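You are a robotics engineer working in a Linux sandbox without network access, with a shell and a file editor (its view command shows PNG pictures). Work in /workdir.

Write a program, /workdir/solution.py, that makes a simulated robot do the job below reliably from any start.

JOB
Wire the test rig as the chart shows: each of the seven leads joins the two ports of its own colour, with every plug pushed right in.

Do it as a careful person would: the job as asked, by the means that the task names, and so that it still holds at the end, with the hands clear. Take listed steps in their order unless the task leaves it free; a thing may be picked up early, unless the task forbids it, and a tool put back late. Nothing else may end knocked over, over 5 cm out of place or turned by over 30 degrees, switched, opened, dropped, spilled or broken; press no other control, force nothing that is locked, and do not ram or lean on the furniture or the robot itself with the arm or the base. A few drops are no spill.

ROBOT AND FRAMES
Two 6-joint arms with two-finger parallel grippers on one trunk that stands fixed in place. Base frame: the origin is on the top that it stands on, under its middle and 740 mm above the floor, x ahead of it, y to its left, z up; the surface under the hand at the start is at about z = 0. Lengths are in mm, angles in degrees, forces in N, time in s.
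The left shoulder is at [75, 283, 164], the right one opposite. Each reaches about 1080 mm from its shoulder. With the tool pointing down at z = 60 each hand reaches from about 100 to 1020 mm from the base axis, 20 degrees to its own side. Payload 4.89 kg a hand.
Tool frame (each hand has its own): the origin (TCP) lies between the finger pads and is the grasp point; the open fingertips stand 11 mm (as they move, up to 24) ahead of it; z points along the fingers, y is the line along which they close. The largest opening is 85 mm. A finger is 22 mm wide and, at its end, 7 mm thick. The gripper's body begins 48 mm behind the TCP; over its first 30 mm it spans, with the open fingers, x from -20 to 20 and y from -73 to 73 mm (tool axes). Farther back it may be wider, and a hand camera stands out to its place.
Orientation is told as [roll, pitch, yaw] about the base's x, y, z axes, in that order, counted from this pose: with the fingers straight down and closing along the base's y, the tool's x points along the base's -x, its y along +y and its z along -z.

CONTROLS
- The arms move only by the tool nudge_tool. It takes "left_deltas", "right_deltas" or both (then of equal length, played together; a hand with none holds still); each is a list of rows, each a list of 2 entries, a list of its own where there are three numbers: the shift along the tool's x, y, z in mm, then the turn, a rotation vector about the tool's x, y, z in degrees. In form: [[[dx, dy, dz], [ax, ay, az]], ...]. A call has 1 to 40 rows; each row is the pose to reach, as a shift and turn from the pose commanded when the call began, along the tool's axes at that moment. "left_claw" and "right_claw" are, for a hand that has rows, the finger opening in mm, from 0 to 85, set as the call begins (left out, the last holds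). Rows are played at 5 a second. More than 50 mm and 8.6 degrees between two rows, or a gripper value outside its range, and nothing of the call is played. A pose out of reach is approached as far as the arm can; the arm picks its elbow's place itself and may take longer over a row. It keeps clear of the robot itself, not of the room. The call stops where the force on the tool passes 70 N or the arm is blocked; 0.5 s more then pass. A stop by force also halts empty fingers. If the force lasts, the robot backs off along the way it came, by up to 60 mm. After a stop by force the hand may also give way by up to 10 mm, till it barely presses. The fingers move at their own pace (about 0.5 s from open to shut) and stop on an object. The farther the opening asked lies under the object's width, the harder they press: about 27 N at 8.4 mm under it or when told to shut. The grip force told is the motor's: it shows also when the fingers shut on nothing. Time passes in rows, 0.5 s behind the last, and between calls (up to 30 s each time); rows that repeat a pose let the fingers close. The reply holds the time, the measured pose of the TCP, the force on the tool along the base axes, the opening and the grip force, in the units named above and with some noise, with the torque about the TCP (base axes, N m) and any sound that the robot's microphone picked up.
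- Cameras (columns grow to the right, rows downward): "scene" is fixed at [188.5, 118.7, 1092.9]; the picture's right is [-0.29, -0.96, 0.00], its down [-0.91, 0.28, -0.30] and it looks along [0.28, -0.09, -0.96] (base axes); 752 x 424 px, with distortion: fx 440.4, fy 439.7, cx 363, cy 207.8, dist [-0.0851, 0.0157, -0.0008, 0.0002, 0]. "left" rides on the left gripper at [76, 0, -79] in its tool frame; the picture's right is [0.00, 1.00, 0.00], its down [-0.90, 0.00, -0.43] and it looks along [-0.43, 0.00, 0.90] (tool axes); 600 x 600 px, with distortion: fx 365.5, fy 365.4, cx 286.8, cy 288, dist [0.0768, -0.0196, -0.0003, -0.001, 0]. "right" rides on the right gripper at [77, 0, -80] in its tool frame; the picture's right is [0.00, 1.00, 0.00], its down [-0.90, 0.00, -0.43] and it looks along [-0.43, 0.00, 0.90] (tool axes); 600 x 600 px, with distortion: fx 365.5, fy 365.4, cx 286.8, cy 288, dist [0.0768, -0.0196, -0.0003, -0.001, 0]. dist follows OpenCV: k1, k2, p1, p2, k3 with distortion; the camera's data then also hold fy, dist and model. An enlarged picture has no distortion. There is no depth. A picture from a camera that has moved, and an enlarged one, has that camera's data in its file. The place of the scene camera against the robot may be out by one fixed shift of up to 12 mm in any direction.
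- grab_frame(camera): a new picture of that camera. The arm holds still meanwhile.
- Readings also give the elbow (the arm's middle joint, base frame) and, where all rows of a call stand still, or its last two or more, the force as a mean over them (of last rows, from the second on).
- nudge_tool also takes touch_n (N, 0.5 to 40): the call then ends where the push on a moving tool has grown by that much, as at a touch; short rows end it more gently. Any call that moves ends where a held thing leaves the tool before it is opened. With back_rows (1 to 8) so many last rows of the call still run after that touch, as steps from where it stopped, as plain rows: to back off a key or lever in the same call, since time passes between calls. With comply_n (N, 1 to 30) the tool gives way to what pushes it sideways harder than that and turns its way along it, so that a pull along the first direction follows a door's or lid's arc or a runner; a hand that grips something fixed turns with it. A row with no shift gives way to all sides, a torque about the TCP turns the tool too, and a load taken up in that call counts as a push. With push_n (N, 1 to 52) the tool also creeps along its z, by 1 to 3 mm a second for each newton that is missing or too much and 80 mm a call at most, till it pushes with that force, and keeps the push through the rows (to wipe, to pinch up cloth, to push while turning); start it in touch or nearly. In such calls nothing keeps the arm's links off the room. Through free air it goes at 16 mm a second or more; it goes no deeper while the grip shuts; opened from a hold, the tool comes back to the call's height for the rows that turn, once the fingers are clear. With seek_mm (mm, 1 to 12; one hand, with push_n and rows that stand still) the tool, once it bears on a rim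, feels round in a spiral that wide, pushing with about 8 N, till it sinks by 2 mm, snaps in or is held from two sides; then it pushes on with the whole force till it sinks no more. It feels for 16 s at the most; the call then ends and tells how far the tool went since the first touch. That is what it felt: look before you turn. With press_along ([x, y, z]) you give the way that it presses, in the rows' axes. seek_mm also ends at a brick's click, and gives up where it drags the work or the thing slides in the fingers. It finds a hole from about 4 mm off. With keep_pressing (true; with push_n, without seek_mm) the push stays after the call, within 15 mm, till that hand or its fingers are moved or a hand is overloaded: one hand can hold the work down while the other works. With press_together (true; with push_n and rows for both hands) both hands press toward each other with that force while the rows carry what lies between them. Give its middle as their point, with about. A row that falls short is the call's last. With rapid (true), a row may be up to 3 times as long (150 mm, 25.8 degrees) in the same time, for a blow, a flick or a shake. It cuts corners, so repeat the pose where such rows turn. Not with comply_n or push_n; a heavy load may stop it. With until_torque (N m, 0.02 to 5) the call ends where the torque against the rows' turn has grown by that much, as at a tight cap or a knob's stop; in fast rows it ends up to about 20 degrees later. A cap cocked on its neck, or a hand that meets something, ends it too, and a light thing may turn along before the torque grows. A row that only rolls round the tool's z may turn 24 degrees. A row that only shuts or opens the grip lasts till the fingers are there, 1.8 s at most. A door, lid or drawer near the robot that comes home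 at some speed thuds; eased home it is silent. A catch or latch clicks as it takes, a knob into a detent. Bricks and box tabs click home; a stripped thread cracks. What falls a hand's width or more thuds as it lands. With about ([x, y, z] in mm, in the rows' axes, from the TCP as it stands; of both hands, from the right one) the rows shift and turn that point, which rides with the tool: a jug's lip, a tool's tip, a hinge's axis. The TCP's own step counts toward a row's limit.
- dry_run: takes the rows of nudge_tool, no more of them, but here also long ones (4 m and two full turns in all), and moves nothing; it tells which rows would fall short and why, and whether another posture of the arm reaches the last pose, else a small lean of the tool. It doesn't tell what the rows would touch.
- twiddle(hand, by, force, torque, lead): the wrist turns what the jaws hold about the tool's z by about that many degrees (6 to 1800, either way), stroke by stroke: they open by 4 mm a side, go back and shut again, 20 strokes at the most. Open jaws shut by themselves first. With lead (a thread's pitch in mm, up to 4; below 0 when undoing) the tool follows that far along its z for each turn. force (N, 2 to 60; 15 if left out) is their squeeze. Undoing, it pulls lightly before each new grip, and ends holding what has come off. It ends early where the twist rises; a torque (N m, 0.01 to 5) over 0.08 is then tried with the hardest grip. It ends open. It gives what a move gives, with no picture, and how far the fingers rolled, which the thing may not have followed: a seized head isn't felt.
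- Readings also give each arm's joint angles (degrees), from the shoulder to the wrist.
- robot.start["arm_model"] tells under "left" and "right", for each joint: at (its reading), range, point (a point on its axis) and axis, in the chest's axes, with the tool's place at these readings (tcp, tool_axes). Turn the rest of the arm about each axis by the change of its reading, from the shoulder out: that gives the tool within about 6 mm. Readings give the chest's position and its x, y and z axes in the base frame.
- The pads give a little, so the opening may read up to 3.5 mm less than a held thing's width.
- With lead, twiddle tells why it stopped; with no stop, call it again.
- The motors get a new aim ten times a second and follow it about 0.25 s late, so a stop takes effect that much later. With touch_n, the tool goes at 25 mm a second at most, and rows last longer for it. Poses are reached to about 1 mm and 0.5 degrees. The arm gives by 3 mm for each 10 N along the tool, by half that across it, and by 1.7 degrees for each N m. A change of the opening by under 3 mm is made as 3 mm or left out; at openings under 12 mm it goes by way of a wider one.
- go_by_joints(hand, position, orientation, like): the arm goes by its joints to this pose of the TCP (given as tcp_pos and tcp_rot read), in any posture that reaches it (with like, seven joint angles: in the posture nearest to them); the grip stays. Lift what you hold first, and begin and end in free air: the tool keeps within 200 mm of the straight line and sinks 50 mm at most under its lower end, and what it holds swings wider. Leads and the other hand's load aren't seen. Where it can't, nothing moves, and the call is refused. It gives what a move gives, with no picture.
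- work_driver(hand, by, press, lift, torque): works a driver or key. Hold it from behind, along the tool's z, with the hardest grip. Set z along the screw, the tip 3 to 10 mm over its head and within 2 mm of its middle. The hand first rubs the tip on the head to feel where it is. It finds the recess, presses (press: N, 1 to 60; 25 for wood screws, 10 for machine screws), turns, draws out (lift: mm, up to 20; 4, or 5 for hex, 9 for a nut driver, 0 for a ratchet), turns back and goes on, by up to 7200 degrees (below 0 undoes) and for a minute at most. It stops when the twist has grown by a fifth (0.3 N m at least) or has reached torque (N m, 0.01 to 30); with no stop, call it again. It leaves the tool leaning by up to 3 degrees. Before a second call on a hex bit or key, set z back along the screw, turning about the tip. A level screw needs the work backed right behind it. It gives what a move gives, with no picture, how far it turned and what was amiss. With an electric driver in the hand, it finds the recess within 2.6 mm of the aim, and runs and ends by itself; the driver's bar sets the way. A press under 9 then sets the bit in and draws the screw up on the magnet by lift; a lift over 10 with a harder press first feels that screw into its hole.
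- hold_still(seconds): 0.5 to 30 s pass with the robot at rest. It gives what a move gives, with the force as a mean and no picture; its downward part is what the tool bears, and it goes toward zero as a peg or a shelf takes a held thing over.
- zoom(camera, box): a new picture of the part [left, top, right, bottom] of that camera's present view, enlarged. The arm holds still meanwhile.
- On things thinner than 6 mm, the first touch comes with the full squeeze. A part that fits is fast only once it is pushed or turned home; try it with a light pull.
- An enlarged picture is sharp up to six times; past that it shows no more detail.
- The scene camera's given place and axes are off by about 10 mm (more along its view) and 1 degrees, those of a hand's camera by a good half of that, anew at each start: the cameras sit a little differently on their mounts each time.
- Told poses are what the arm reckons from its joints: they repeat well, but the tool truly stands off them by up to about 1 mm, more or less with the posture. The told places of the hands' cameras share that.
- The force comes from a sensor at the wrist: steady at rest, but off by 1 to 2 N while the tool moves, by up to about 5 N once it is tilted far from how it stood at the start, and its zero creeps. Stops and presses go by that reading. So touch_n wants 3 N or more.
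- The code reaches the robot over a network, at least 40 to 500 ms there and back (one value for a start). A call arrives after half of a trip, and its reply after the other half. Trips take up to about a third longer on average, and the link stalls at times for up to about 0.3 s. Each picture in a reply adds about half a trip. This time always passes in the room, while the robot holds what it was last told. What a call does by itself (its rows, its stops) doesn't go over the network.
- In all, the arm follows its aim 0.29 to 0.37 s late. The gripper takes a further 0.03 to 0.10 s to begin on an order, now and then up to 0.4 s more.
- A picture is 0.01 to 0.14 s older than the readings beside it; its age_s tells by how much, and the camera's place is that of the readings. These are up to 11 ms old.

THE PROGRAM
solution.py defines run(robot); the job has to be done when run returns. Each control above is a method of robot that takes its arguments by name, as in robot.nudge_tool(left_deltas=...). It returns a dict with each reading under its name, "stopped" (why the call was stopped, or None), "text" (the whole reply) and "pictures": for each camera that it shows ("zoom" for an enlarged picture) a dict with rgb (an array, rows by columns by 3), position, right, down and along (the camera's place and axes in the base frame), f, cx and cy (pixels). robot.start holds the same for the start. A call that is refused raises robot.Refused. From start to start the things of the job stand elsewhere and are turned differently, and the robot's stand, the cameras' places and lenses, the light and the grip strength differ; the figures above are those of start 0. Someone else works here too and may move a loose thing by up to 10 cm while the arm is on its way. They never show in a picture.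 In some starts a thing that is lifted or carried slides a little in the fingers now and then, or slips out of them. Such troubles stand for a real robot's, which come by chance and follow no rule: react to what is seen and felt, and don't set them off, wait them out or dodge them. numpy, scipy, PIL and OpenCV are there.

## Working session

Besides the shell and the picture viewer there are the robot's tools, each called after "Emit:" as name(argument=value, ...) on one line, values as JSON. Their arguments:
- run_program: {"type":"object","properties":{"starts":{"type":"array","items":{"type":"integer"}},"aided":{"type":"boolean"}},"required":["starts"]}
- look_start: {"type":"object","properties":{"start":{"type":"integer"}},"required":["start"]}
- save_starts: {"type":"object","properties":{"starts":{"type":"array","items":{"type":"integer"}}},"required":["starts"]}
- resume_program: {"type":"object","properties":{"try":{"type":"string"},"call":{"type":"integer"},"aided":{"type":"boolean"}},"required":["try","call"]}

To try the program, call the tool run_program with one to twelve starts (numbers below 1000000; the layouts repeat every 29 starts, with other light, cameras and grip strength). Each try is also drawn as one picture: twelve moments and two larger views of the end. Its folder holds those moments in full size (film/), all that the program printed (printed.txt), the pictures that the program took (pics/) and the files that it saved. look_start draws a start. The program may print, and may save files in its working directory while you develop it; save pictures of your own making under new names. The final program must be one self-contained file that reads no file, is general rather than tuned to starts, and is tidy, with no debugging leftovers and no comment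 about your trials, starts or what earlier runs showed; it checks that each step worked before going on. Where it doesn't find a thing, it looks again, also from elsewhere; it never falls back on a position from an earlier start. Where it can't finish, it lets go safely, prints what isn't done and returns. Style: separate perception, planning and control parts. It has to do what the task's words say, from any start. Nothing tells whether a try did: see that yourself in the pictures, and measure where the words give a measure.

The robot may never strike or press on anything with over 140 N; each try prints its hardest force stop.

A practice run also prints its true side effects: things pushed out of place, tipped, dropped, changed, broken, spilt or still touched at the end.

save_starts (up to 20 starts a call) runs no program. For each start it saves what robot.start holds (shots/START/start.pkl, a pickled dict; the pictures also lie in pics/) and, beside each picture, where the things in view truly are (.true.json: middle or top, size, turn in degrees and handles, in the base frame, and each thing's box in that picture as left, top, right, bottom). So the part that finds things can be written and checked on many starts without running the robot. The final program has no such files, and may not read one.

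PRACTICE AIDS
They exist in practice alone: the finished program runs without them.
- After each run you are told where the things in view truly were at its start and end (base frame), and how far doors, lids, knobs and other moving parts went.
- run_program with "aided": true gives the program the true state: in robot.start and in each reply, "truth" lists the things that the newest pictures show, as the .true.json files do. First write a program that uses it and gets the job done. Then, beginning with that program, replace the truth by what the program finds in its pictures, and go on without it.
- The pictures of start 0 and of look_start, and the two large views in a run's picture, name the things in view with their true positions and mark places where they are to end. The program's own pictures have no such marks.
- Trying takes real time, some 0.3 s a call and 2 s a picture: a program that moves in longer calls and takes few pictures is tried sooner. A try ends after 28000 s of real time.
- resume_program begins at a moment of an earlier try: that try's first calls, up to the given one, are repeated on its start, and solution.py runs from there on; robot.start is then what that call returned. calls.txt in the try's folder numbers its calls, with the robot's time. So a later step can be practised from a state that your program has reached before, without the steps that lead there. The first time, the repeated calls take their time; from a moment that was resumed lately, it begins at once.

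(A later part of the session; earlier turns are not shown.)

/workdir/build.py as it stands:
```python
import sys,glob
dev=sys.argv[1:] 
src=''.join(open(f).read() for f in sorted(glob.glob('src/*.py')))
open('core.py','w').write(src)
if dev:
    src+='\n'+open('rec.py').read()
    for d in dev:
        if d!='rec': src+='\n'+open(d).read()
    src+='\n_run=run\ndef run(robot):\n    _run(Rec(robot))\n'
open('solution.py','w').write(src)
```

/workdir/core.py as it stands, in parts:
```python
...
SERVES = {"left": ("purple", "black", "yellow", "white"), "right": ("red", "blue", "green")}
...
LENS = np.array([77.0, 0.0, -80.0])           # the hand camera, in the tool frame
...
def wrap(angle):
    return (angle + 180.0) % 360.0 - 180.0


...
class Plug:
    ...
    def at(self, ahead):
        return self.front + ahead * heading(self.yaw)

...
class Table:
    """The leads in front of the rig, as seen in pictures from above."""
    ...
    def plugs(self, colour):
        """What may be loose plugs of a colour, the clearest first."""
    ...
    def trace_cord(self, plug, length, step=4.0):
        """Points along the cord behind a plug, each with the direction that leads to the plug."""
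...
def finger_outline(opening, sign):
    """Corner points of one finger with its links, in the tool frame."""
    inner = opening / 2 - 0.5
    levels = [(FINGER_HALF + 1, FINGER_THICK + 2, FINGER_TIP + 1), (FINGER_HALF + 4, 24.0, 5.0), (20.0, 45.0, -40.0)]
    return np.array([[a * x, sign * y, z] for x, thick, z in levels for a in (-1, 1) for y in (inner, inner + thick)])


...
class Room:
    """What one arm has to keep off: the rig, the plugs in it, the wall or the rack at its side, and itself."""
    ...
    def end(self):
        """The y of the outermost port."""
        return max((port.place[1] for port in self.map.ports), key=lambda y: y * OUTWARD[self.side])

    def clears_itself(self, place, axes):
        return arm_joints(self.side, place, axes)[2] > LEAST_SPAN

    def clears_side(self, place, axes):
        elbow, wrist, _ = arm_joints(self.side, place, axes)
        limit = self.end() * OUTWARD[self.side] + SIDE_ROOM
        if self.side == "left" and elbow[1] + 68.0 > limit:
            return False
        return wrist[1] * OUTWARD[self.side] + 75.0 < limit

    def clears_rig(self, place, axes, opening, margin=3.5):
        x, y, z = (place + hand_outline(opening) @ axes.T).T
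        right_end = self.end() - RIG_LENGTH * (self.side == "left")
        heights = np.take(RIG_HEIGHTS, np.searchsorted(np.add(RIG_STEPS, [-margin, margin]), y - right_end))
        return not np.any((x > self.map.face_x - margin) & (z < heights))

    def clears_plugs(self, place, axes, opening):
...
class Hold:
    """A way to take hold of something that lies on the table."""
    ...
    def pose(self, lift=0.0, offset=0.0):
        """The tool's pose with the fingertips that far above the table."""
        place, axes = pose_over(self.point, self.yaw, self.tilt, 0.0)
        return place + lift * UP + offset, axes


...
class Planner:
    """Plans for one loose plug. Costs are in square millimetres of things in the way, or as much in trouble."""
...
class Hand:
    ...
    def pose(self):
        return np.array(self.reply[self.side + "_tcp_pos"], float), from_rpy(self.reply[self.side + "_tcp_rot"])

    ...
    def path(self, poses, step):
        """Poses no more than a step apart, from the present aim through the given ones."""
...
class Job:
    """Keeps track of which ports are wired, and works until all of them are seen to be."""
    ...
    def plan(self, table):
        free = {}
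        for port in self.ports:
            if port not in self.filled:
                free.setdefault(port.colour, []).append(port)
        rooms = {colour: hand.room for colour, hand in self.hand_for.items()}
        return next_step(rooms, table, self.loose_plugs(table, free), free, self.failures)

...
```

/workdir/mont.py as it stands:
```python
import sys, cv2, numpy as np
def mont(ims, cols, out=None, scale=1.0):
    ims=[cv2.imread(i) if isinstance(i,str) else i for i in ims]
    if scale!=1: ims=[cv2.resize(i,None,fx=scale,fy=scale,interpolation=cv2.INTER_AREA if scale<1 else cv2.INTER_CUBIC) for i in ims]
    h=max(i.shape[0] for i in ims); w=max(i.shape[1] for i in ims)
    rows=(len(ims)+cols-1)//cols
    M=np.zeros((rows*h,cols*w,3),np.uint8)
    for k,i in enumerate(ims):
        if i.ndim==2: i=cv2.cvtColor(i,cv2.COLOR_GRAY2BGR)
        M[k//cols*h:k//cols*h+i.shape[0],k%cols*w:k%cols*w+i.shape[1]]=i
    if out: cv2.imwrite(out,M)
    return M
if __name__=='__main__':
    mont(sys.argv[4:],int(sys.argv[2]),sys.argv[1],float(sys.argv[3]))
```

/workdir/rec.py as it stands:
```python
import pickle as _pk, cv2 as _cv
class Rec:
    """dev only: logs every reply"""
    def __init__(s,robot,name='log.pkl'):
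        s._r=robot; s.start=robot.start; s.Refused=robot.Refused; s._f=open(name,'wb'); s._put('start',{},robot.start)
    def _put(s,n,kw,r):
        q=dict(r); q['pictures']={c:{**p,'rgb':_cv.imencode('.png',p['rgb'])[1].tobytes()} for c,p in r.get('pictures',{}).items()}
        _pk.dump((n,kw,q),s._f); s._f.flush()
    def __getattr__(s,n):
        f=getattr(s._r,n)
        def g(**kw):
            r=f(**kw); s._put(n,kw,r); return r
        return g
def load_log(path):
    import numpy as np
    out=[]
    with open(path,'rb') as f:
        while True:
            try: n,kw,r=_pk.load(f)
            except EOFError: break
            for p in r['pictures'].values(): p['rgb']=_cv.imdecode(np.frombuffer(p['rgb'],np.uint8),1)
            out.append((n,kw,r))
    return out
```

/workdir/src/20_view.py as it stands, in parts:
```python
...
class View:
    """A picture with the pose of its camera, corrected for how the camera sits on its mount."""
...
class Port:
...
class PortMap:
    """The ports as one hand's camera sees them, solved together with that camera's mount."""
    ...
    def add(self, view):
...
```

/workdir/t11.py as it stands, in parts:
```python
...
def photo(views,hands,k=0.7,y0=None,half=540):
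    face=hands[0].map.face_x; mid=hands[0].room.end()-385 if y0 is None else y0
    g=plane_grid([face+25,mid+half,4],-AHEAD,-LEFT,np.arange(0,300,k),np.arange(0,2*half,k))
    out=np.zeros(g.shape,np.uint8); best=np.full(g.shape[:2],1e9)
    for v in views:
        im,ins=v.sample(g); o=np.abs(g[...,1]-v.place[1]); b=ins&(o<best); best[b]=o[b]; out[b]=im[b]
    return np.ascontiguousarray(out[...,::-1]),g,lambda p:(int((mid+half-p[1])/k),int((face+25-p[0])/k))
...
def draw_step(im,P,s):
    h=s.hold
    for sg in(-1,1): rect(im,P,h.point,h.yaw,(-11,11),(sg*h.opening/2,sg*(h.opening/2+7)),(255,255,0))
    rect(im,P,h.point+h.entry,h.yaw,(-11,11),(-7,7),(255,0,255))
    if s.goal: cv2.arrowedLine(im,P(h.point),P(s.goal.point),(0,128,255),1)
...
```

View /workdir/runs/037_start165/film.png

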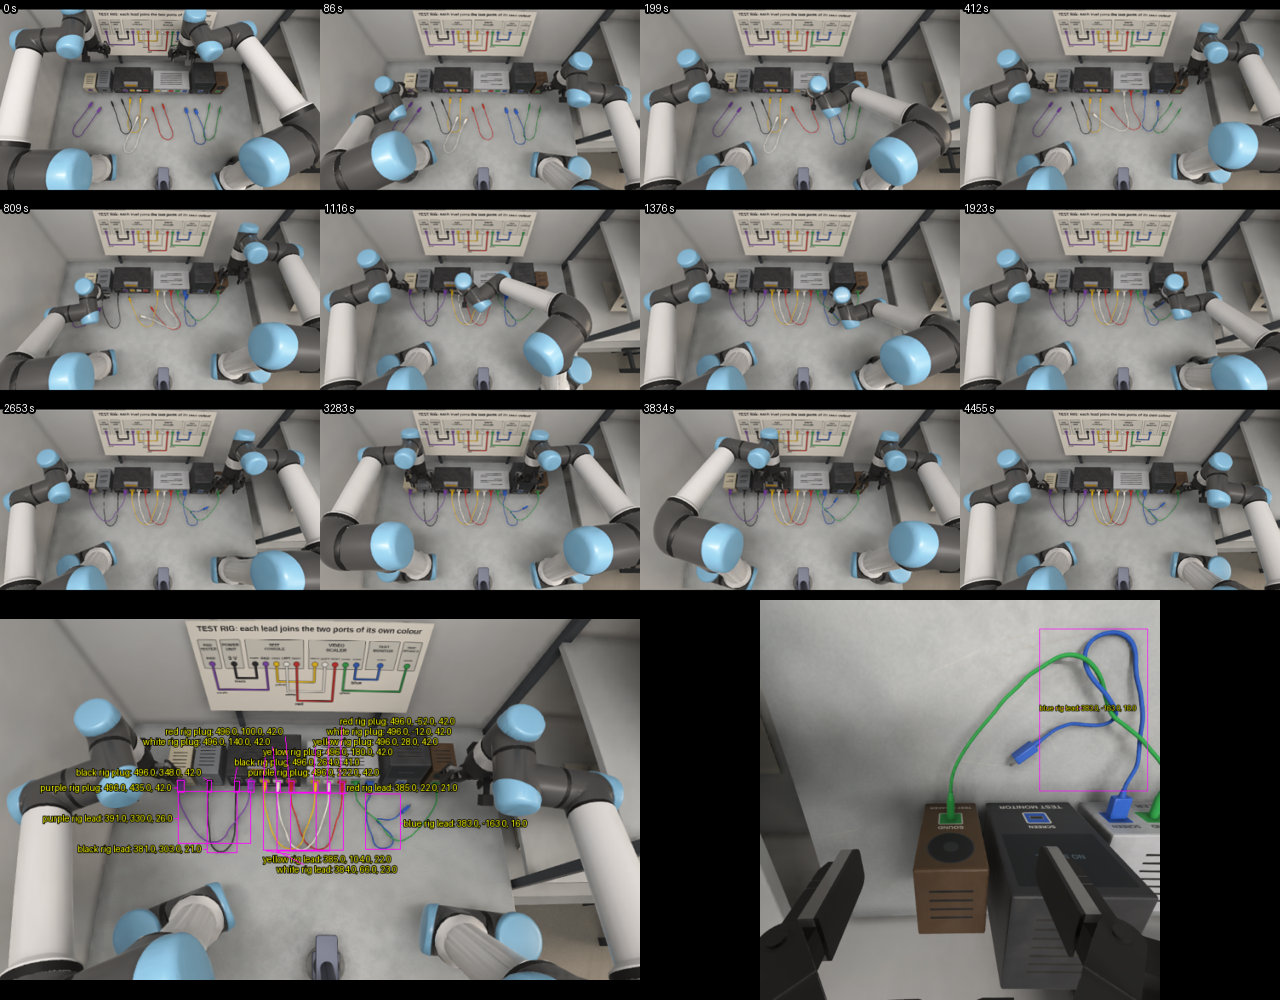

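```bash
cd /workdir && cat t11.py; cat runs/037_start165/pics/005_left.json; echo; cat runs/037_start165/pics/000_left.json; echo; sed -n 480,640p runs/037_start165/calls.txt | awk '{printf "%s:%s:%s ", $1,$2,substr($4,1,1)}'; echo;  ls runs/037_start165/pics | grep zoom.png | sort -n | tr '\n' ' ' | sed 's/_zoom.png//g'
```

```text
import sys,pickle,time
from core import *
from rec import load_log
from mont import mont
np.set_printoptions(precision=1,suppress=True,linewidth=200)
COL={'purple':(200,60,160),'black':(0,0,0),'yellow':(0,220,240),'white':(255,255,255),'red':(0,0,230),'blue':(230,80,0),'green':(0,170,0)}
class FakeRobot:
    def __init__(s,start): s.start=start
def setup(d):
    L=load_log(d+'/log.pkl'); cal=pickle.load(open(d+'/cal.pkl','rb')); filled=set()
    hands=[Hand(FakeRobot(L[0][2]),s,filled) for s in SERVES]
    for h in hands:
        h.map.mount=cal[h.side][0]; h.map.ports=[Port(c,p,[0]*n) for c,p,n in cal[h.side][1]]; h.map.face_x=float(np.median([p.place[0] for p in h.map.ports]))
    return L,hands,Job(hands,filled)
def table_at(L,hands,upto,n=6):
    views=[]
    for i in [i for i in range(min(upto+1,len(L))) if L[i][0]=='grab_frame'][-n:]:
        h=[h for h in hands if h.side==L[i][1]['camera']][0]
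        h.reply=[L[j][2] for j in range(i) if L[j][0]=='nudge_tool'][-1]; views.append(h.view_of(L[i][2]['pictures'][h.side]))
    face=hands[0].map.face_x
    return Table(views,(face-340.,hands[1].room.end()-190.),(face,hands[0].room.end()+190.),hands[0].room.filled),views
def photo(views,hands,k=0.7,y0=None,half=540):
    face=hands[0].map.face_x; mid=hands[0].room.end()-385 if y0 is None else y0
    g=plane_grid([face+25,mid+half,4],-AHEAD,-LEFT,np.arange(0,300,k),np.arange(0,2*half,k))
    out=np.zeros(g.shape,np.uint8); best=np.full(g.shape[:2],1e9)
    for v in views:
        im,ins=v.sample(g); o=np.abs(g[...,1]-v.place[1]); b=ins&(o<best); best[b]=o[b]; out[b]=im[b]
    return np.ascontiguousarray(out[...,::-1]),g,lambda p:(int((mid+half-p[1])/k),int((face+25-p[0])/k))
def rect(im,P,c,yaw,a,b,col):
    cv2.polylines(im,[np.array([P(c+x*heading(yaw)+y*heading(yaw+90)) for x,y in((a[0],b[0]),(a[0],b[1]),(a[1],b[1]),(a[1],b[0]))])],True,col,1)
def draw_step(im,P,s):
    h=s.hold
    for sg in(-1,1): rect(im,P,h.point,h.yaw,(-11,11),(sg*h.opening/2,sg*(h.opening/2+7)),(255,255,0))
    rect(im,P,h.point+h.entry,h.yaw,(-11,11),(-7,7),(255,0,255))
    if s.goal: cv2.arrowedLine(im,P(h.point),P(s.goal.point),(0,128,255),1)
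if __name__=='__main__':
    d=sys.argv[1]; L,hands,job=setup(d); n=int(sys.argv[3]) if len(sys.argv)>3 else 6
    t=time.time(); T,views=table_at(L,hands,int(sys.argv[2]),n); print('table %.1fs'%(time.time()-t))
    im,g,P=photo(views,hands); ims=[im]
    for c in KINDS:
        pl=T.plugs(c); print(c,['%.2f'%p.score for p in pl])
        for p in pl[:2]:
            if p.score<0.45: continue
            t=time.time(); pn=Planner(job.hand_for[c].room,T,p,[]); s=pn.insertion(job.hand_for[c].map.of_colour(c)[0]); t1=time.time()-t; sh=pn.shift()
            print('  ',p.front,'%.0f'%p.yaw,s and (round(s.cost,1),s.hold.tilt,s.hold.entry),sh and (round(sh.cost,1),sh.hold.tilt,sh.goal.point-sh.hold.point),'%.1f %.1f'%(t1,time.time()-t))
            if s: draw_step(im,P,s)
            if sh and (not s or s.cost>10): draw_step(im,P,sh)
    N=T.surroundings(Plug('red',np.array([hands[0].map.face_x-100,hands[0].room.end()-385,900.]),0),560) if 0 else T.surroundings(Plug('red',np.array([50,hands[0].room.end()-385,5.]),0),560)
    ims.append((np.dstack([N.hanging.read(g),N.lying.read(g),N.lying.read(g)*0])*255).astype(np.uint8))
    mont(ims,1,'v/a.png')
{"position": [254.2, 286.3, 288.0], "right": [-0.0015, 1.0, 0.0034], "down": [0.7629, -0.001, 0.6465], "along": [0.6465, 0.0035, -0.7629], "f": 365.5, "cx": 286.8, "cy": 288.0, "fy": 365.4, "dist": [0.0768, -0.0196, -0.0003, -0.001, 0], "model": "radial", "age_s": 0.022}
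{"position": [460.4, 314.9, 434.5], "right": [-0.0009, 1.0, 0.0002], "down": [0.9038, 0.0007, 0.4279], "along": [0.4279, 0.0005, -0.9038], "f": 365.5, "cx": 286.8, "cy": 288.0, "fy": 365.4, "dist": [0.0768, -0.0196, -0.0003, -0.001, 0], "model": "radial", "age_s": 0.023}
480:1131.4:g 481:1131.7:g 482:1139.3:n 483:1139.5:g 484:1139.8:g 485:1147.4:n 486:1147.6:g 487:1147.9:g 488:1164.3:n 489:1164.5:d 490:1166.5:n 491:1169.8:n 492:1171.2:n 493:1172.2:n 494:1174.9:n 495:1175.9:n 496:1177.3:n 497:1180.6:n 498:1181.6:n 499:1183.0:n 500:1187.3:n 501:1197.0:n 502:1197.2:g 503:1197.5:g 504:1205.1:n 505:1205.3:g 506:1205.7:g 507:1213.2:n 508:1213.4:g 509:1213.8:g 510:1230.1:n 511:1230.3:d 512:1232.4:n 513:1235.4:n 514:1236.8:n 515:1237.8:n 516:1240.4:n 517:1241.4:n 518:1242.9:n 519:1245.9:n 520:1246.9:n 521:1248.1:n 522:1252.4:n 523:1262.3:n 524:1262.6:g 525:1262.9:g 526:1270.5:n 527:1270.7:g 528:1271.0:g 529:1278.5:n 530:1278.8:g 531:1279.1:g 532:1295.7:n 533:1295.9:d 534:1297.9:n 535:1300.9:n 536:1302.3:n 537:1303.3:n 538:1306.1:n 539:1307.1:n 540:1308.5:n 541:1311.5:n 542:1312.6:n 543:1314.0:n 544:1318.3:n 545:1328.6:n 546:1328.8:g 547:1329.1:g 548:1336.7:n 549:1336.9:g 550:1337.2:g 551:1344.8:n 552:1345.0:g 553:1345.3:g 554:1361.8:n 555:1362.0:d 556:1364.9:n 557:1368.1:n 558:1369.5:n 559:1369.8:z 560:1376.1:n 561:1379.7:n 562:1382.1:n 563:1382.3:z 564:1397.0:n 565:1397.2:g 566:1397.5:g 567:1405.1:n 568:1405.3:g 569:1405.7:g 570:1413.2:n 571:1413.4:g 572:1413.8:g 573:1431.6:n 574:1431.8:d 575:1434.4:n 576:1437.1:n 577:1439.0:n 578:1442.4:n 579:1455.3:n 580:1455.5:g 581:1455.9:g 582:1463.4:n 583:1463.6:g 584:1464.0:g 585:1471.5:n 586:1471.7:g 587:1472.1:g 588:1490.8:n 589:1491.0:d 590:1493.4:n 591:1496.1:n 592:1497.6:n 593:1501.0:n 594:1513.6:n 595:1513.8:g 596:1514.2:g 597:1521.7:n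 598:1521.9:g 599:1522.3:g 600:1529.8:n 601:1530.0:g 602:1530.4:g 603:1548.9:n 604:1549.2:d 605:1551.6:n 606:1554.4:n 607:1555.8:n 608:1556.8:n 609:1559.3:n 610:1560.3:n 611:1561.9:n 612:1565.4:n 613:1567.3:n 614:1570.4:n 615:1571.8:n 616:1576.0:n 617:1589.1:n 618:1589.3:g 619:1589.7:g 620:1597.2:n 621:1597.5:g 622:1597.8:g 623:1605.4:n 624:1605.6:g 625:1605.9:g 626:1624.5:n 627:1624.8:d 628:1627.2:n 629:1629.9:n 630:1631.4:n 631:1634.8:n 632:1648.1:n 633:1648.4:g 634:1648.7:g 635:1656.2:n 636:1656.5:g 637:1656.8:g 638:1664.4:n 639:1664.6:g 640:1664.9:g 
118 124 129 152 158 166 191 196 201 223 228 234 258 263 270 291 296 304 324 330 334 356 361 369 389 394 399 419 424 429 451 456 461 481 486 490 513 518 525 616 621 1101 
```

```bash
cd /workdir && cat > t25.py <<'EOF'
# planner replay for clean runs: t25.py RUN "free ports (index in y order, from the right)" pic...
import glob,json,os
from t11 import *
def pics(d):
    out=[]
    for f in glob.glob(d+'/pics/*.json'):
        n,c=os.path.basename(f)[:-5].split('_'); 
        if c!='scene' and int(n): out.append((int(n),c,f))
    return sorted(out)
def pic(f):
    p=json.load(open(f)); p['rgb']=np.ascontiguousarray(cv2.imread(f[:-4]+'png')[...,::-1]); return p
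M=np.array([[0,1,0],[-.903,0,-.43],[-.43,0,.903]]).T
class H:
    def __init__(s,side,filled): s.side=side; s.map=PortMap(); s.room=Room(side,s.map,filled)
    def view(s,f):
        p=pic(f); A=Rotation.from_matrix(np.array([p['right'],p['down'],p['along']]).T@M.T).as_matrix(); place=np.array(p['position'])-A@LENS
        return View(p,s.map.mount,[place+finger_outline(85.,g)@A.T for g in(-1,1)])
def csetup(d):
    filled=set(); hands=[H(s,filled) for s in SERVES]; P=pics(d); z=[k for k,p in enumerate(P) if p[1]=='zoom'][0]
    if not os.path.exists(d+'/cal.pkl'):
        k=[k for k in range(16,z) if P[k][1]=='left' and P[k-1][1]=='right'][0]
        for n,c,f in P[:k]:
            h=hands[c=='right']; h.map.add(h.view(f))
        pickle.dump({h.side:(h.map.mount,[(p.colour,p.place,len(p.sightings)) for p in h.map.ports]) for h in hands},open(d+'/cal.pkl','wb'))
    cal=pickle.load(open(d+'/cal.pkl','rb'))
    for h in hands:
        h.map.mount=cal[h.side][0]; h.map.ports=[Port(c,p,[0]*n) for c,p,n in cal[h.side][1]]; h.map.face_x=float(np.median([p.place[0] for p in h.map.ports]))
    return P,hands,Job(hands,filled)
def surveys(P):
    z=[k for k,p in enumerate(P) if p[1]=='zoom'][0]; S=[]; k=len(P)
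    while k>=z-1:
        if [p[1] for p in P[k-6:k]]==['left','right']*3: S.append(P[k-6:k]); k-=6
        else: k-=1
    return S[::-1]
def ctable(S,hands):
    views=[hands[c=='right'].view(f) for n,c,f in S]; face=hands[0].map.face_x
    return Table(views,(face-340.,hands[1].room.end()-190.),(face,hands[0].room.end()+190.),hands[0].room.filled),views
def creplay(d,free,ks,half=170,y0=None):
    P,hands,job=csetup(d); S=surveys(P); ims=[]; print(len(S),'surveys',[s[-1][0] for s in S][:40])
    order=sorted(job.ports,key=lambda p:p.place[1])
    for k,fr in zip(ks,free):
        job.filled.clear(); job.filled.update(p for i,p in enumerate(order) if i not in fr)
        T,views=ctable(S[k],hands); cols={order[i].colour for i in fr}
        print(k,{c:[(p.front[:2].round(),round(p.yaw),round(p.score,2)) for p in T.plugs(c)[:2]] for c in cols})
        s=job.plan(T); print('   ->',s and (s.plug.colour,'port %.0f'%s.port.place[1] if s.port else s.goal.point-s.hold.point,s.hold.point,round(s.hold.yaw),s.hold.tilt,s.hold.entry,round(s.cost,1)))
        pl=T.plugs(s.plug.colour if s else list(cols)[0])
        im,g,Q=photo(views,hands,0.6,y0 if y0 is not None else pl[0].front[1],half)
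        if s: draw_step(im,Q,s)
        cv2.putText(im,str(k),(3,20),0,0.6,(0,255,255),1); ims.append(im)
    mont(ims,3,'v/a.png'); return P,hands,job,T
if __name__=='__main__':
    ks=list(map(int,sys.argv[3:])); creplay('runs/'+sys.argv[1],[eval(sys.argv[2])]*len(ks),ks)
EOF
python3 build.py && python3 t25.py 037_start165 "[1]" 13 14 15 16 17 18
```

```text
70 surveys [111, 146, 184, 216, 251, 286, 319, 351, 384, 414, 446, 475, 507, 541, 564, 587, 610, 630, 646, 661, 685, 701, 717, 732, 748, 763, 779, 794, 817, 833, 848, 864, 879, 895, 910, 926, 941, 956, 972, 987]
13 {'blue': [(array([ 499., -153.]), -15, 0.67)]}
   -> ('blue', array([-40., -40.,   0.]), array([ 442.9, -139.2,    2. ]), -9, 0, array([ -9. , -18.8,   0. ]), np.float64(56.5))
14 {'blue': [(array([ 499., -182.]), -27, 0.76)]}
   -> ('blue', array([-40., -30.,   0.]), array([ 439.1, -154.7,    2. ]), -18, 0, array([-9.5, -9.5,  0. ]), np.float64(38.6))
15 {'blue': [(array([ 500., -197.]), -28, 0.77)]}
   -> ('blue', array([-40., -30.,   0.]), array([ 433. , -164.6,    2. ]), -22, 0, array([-10.1,  -8.9,   0. ]), np.float64(39.9))
16 {'blue': [(array([ 479., -237.]), -36, 0.63)]}
   -> ('blue', 'port -231', array([ 463.7, -226.2,    5. ]), -36, 21, array([-0.4, 20. ,  0. ]), np.float64(5.8))
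17 {'blue': [(array([ 475., -245.]), -47, 0.83)]}
   -> ('blue', 'port -231', array([ 455.6, -224.1,    5. ]), -47, 21, array([-1.8, -9.8,  0. ]), np.float64(7.8))
18 {'blue': [(array([ 479., -242.]), -42, 0.77)]}
   -> ('blue', 'port -231', array([ 460.1, -225. ,    5. ]), -42, 21, array([0., 0., 0.]), np.float64(5.1))
```

View /workdir/v/a.png

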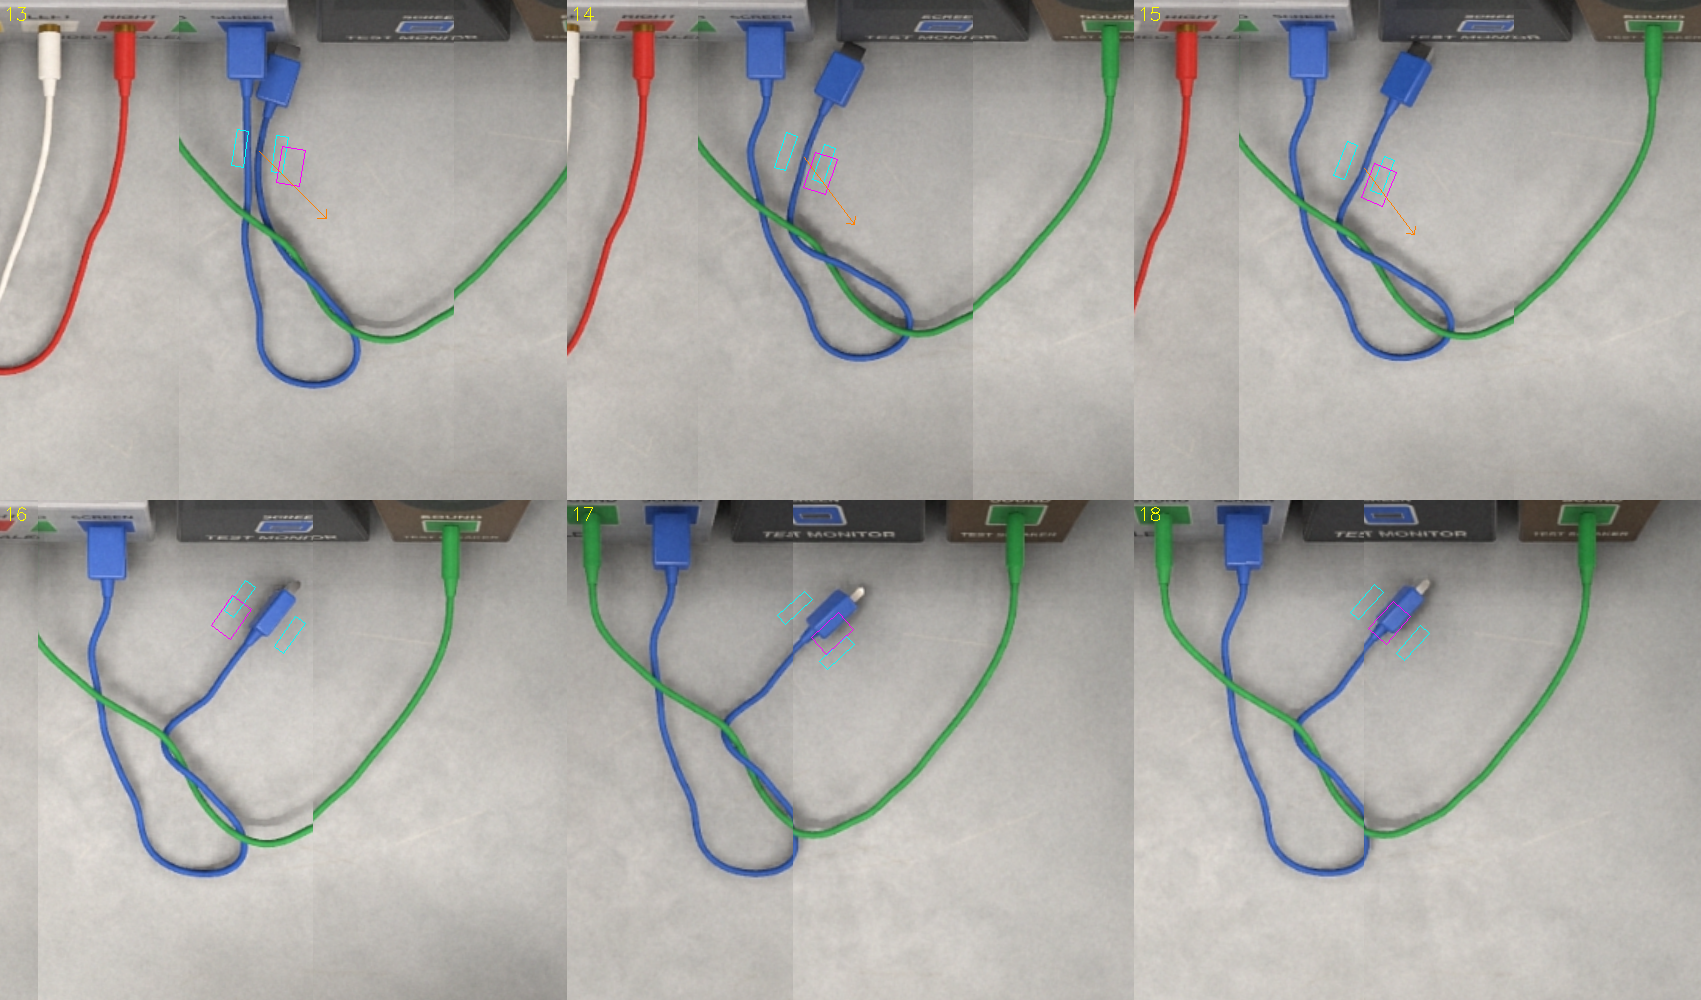

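```bash
cd /workdir && python3 - <<'EOF'
from t25 import *
P,hands,job,T=creplay('runs/037_start162',[range(14)]*3+[[13]]*3,[0,1,2,8,13,16],half=170,y0=330)
plug=T.plugs('purple')[0]; room=hands[0].room; port=[p for p in job.ports if p not in job.filled][0]
Pl=Planner(room,T,plug,port,[]); print(Pl.stances, room.map.face_x)
spots=[(plug.at(-s),plug.yaw) for s in range(4,33,4)]+T.trace_cord(plug,320.)[2::2]
for point,yaw in spots:
    o=[]
    for t in (20,10,0,-10,-20,-30):
        p=Hold(point,wrap(yaw),t,17.).pose()
        o.append(''.join(ch if not v else '.' for ch,v in zip('RISP',(room.clears_rig(*p,17),room.clears_itself(*p),room.clears_side(*p),room.clears_plugs(*p,17)))))
    print(point[:2].round(),round(yaw),*o)
EOF
```

```text
27 surveys [137, 170, 205, 236, 269, 302, 333, 366, 395, 426, 456, 491, 515, 546, 576, 586, 597, 607, 616, 626, 637, 647, 656, 666, 677, 686, 696]
0 {'blue': [(array([ 311., -173.]), 2, 0.84), (array([ 276., -200.]), -43, 0.8)], 'black': [(array([294., 204.]), 0, 0.9), (array([294., 137.]), -1, 0.75)], 'white': [(array([328.,   1.]), 28, 0.8), (array([296.,  60.]), 32, 0.71)], 'red': [(array([378., -53.]), -7, 0.92), (array([ 336., -122.]), -10, 0.92)], 'green': [(array([ 377., -303.]), 3, 0.89), (array([ 381., -369.]), 3, 0.89)], 'purple': [(array([387., 388.]), -1, 0.96), (array([389., 455.]), -1, 0.95)], 'yellow': [(array([359., 152.]), 12, 0.92), (array([373.,  88.]), 12, 0.92)]}
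   -> ('red', 'port -103', array([ 317. , -118.1,    5.7]), -10, 12, array([0., 0., 0.]), np.float64(0.5))
1 {'blue': [(array([ 311., -173.]), 3, 0.84), (array([ 276., -200.]), -42, 0.8)], 'black': [(array([293., 203.]), 0, 0.91), (array([294., 137.]), -2, 0.77)], 'white': [(array([329.,   1.]), 28, 0.75)], 'red': [(array([379., -52.]), -10, 0.94), (array([ 414., -108.]), 1, 0.62)], 'green': [(array([ 378., -303.]), 3, 0.91), (array([ 381., -369.]), 3, 0.89)], 'purple': [(array([387., 388.]), -1, 0.96), (array([389., 455.]), -1, 0.95)], 'yellow': [(array([359., 152.]), 12, 0.92), (array([373.,  88.]), 12, 0.92)]}
   -> ('red', 'port 49', array([360.2, -48.7,   5.7]), -10, 12, array([0., 0., 0.]), np.float64(0.5))
2 {'blue': [(array([ 311., -173.]), 2, 0.83), (array([ 277., -200.]), -43, 0.79)], 'black': [(array([293., 204.]), 0, 0.89), (array([293., 137.]), -2, 0.76)], 'white': [(array([296.,  60.]), 31, 0.73), (array([340.,  49.]), 20, 0.59)], 'red': [(array([ 415., -108.]), 0, 0.63), (array([415.,  50.]), 1, 0.45)], 'green': [(array([ 378., -303.]), 3, 0.9), (array([ 381., -369.]), 3, 0.9)], 'purple': [(array([387., 389.]), -1, 0.95), (array([389., 455.]), -1, 0.95)], 'yellow': [(array([359., 152.]), 12, 0.92), (array([373.,  88.]), 13, 0.92)]}
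   -> ('yellow', 'port -22', array([354.5,  83.9,   5.7]), 13, 12, array([0., 0., 0.]), np.float64(0.5))
8 {'purple': [(array([381., 452.]), 50, 0.96)]}
   -> None
13 {'purple': [(array([378., 445.]), 53, 0.96)]}
   -> None
16 {'purple': [(array([378., 445.]), 53, 0.96)]}
   -> None
[(0.5, 19.0, 12), (1.0, 22.0, 12), (1.25, 19.0, 15), (1.5, 19.0, 8), (2.0, 22.0, 8), (2.5, 19.0, 4), (2.5, 25.0, 12), (3.0, 22.0, 4), (3.5, 25.0, 8), (4.0, 22.0, 0), (4.0, 28.0, 12), (4.5, 25.0, 4), (5.0, 28.0, 8), (5.5, 25.0, 0), (6.0, 28.0, 4), (7.0, 28.0, 0)] 410.74078908459524
[376. 442.] 53 RI.. R... R... R.S. R.S. R.S.
[374. 438.] 53 RI.. R... R... R.S. R.S. R.S.
[371. 435.] 53 RI.. R... R... R.S. R.S. R.S.
[369. 432.] 53 RI.. R... R... R.S. R.S. R.S.
[366. 429.] 53 RI.. R... R... R.S. R.S. R.S.
[364. 426.] 53 RI.. R... R... R.S. R.S. R.S.
[362. 422.] 53 RI.. R... R... R... R.S. R.S.
[359. 419.] 53 RI.. R... R... R... R.S. R.S.
[348. 405.] 53 .I.. RI.. R... R... R.S. R.S.
[344. 398.] 53 .I.. .I.. R... R... R.S. R.S.
[339. 392.] 53 .I.. .I.. R... R... R.S. R.S.
[334. 386.] 50 .I.. .I.. .... R... R.S. R.S.
[329. 380.] 50 .I.. .I.. .... .... R... R.S.
[324. 373.] 50 .I.. .I.. .... .... R... R.S.
[318. 367.] 47 .I.. .I.. .... .... .... R.S.
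[313. 362.] 44 .I.. .I.. .... .... .... R.S.
[307. 356.] 44 .I.. .I.. .I.. .... .... ..S.
[301. 351.] 41 .I.. .I.. .I.. .... .... ....
[295. 346.] 38 .I.. .I.. .I.. .... .... ....
[288. 341.] 35 .I.. .I.. .I.. .... .... ....
[282. 336.] 35 .I.. .I.. .I.. .... .... ....
[275. 332.] 38 .I.. .I.. .I.. .... .... ....
[269. 327.] 38 .I.. .I.. .I.. .... .... ....
[263. 322.] 38 .I.. .I.. .I.. .... .... ....
[257. 317.] 38 .I.. .I.. .I.. .I.. .... ....
[251. 312.] 41 .I.. .I.. .I.. .I.. .... ....
[245. 306.] 44 .I.. .I.. .I.. .I.. .... ....
[239. 300.] 47 .I.. .I.. .I.. .I.. .... ....
[234. 294.] 56 .I.. .I.. .I.. .I.. .I.. ....
[231. 287.] 65 .I.. .I.. .I.. .I.. .I.. .I..
[228. 279.] 74 .... .I.. .I.. .I.. .I.. .I..
[227. 271.] 80 .... .I.. .I.. .I.. .I.. .I..
[226. 263.] 89 .... .... .I.. .I.. .I.. .I..
[227. 255.] 101 .... .... .I.. .I.. .I.. .I..
[230. 248.] 113 .... .... .I.. .I.. .I.. .I..
[234. 241.] 122 .... .... .I.. .I.. .I.. .I..
[240. 235.] 137 .... .... .I.. .I.. .I.. .I..
[246. 231.] 149 .... .... .... .I.. .I.. .I..
```

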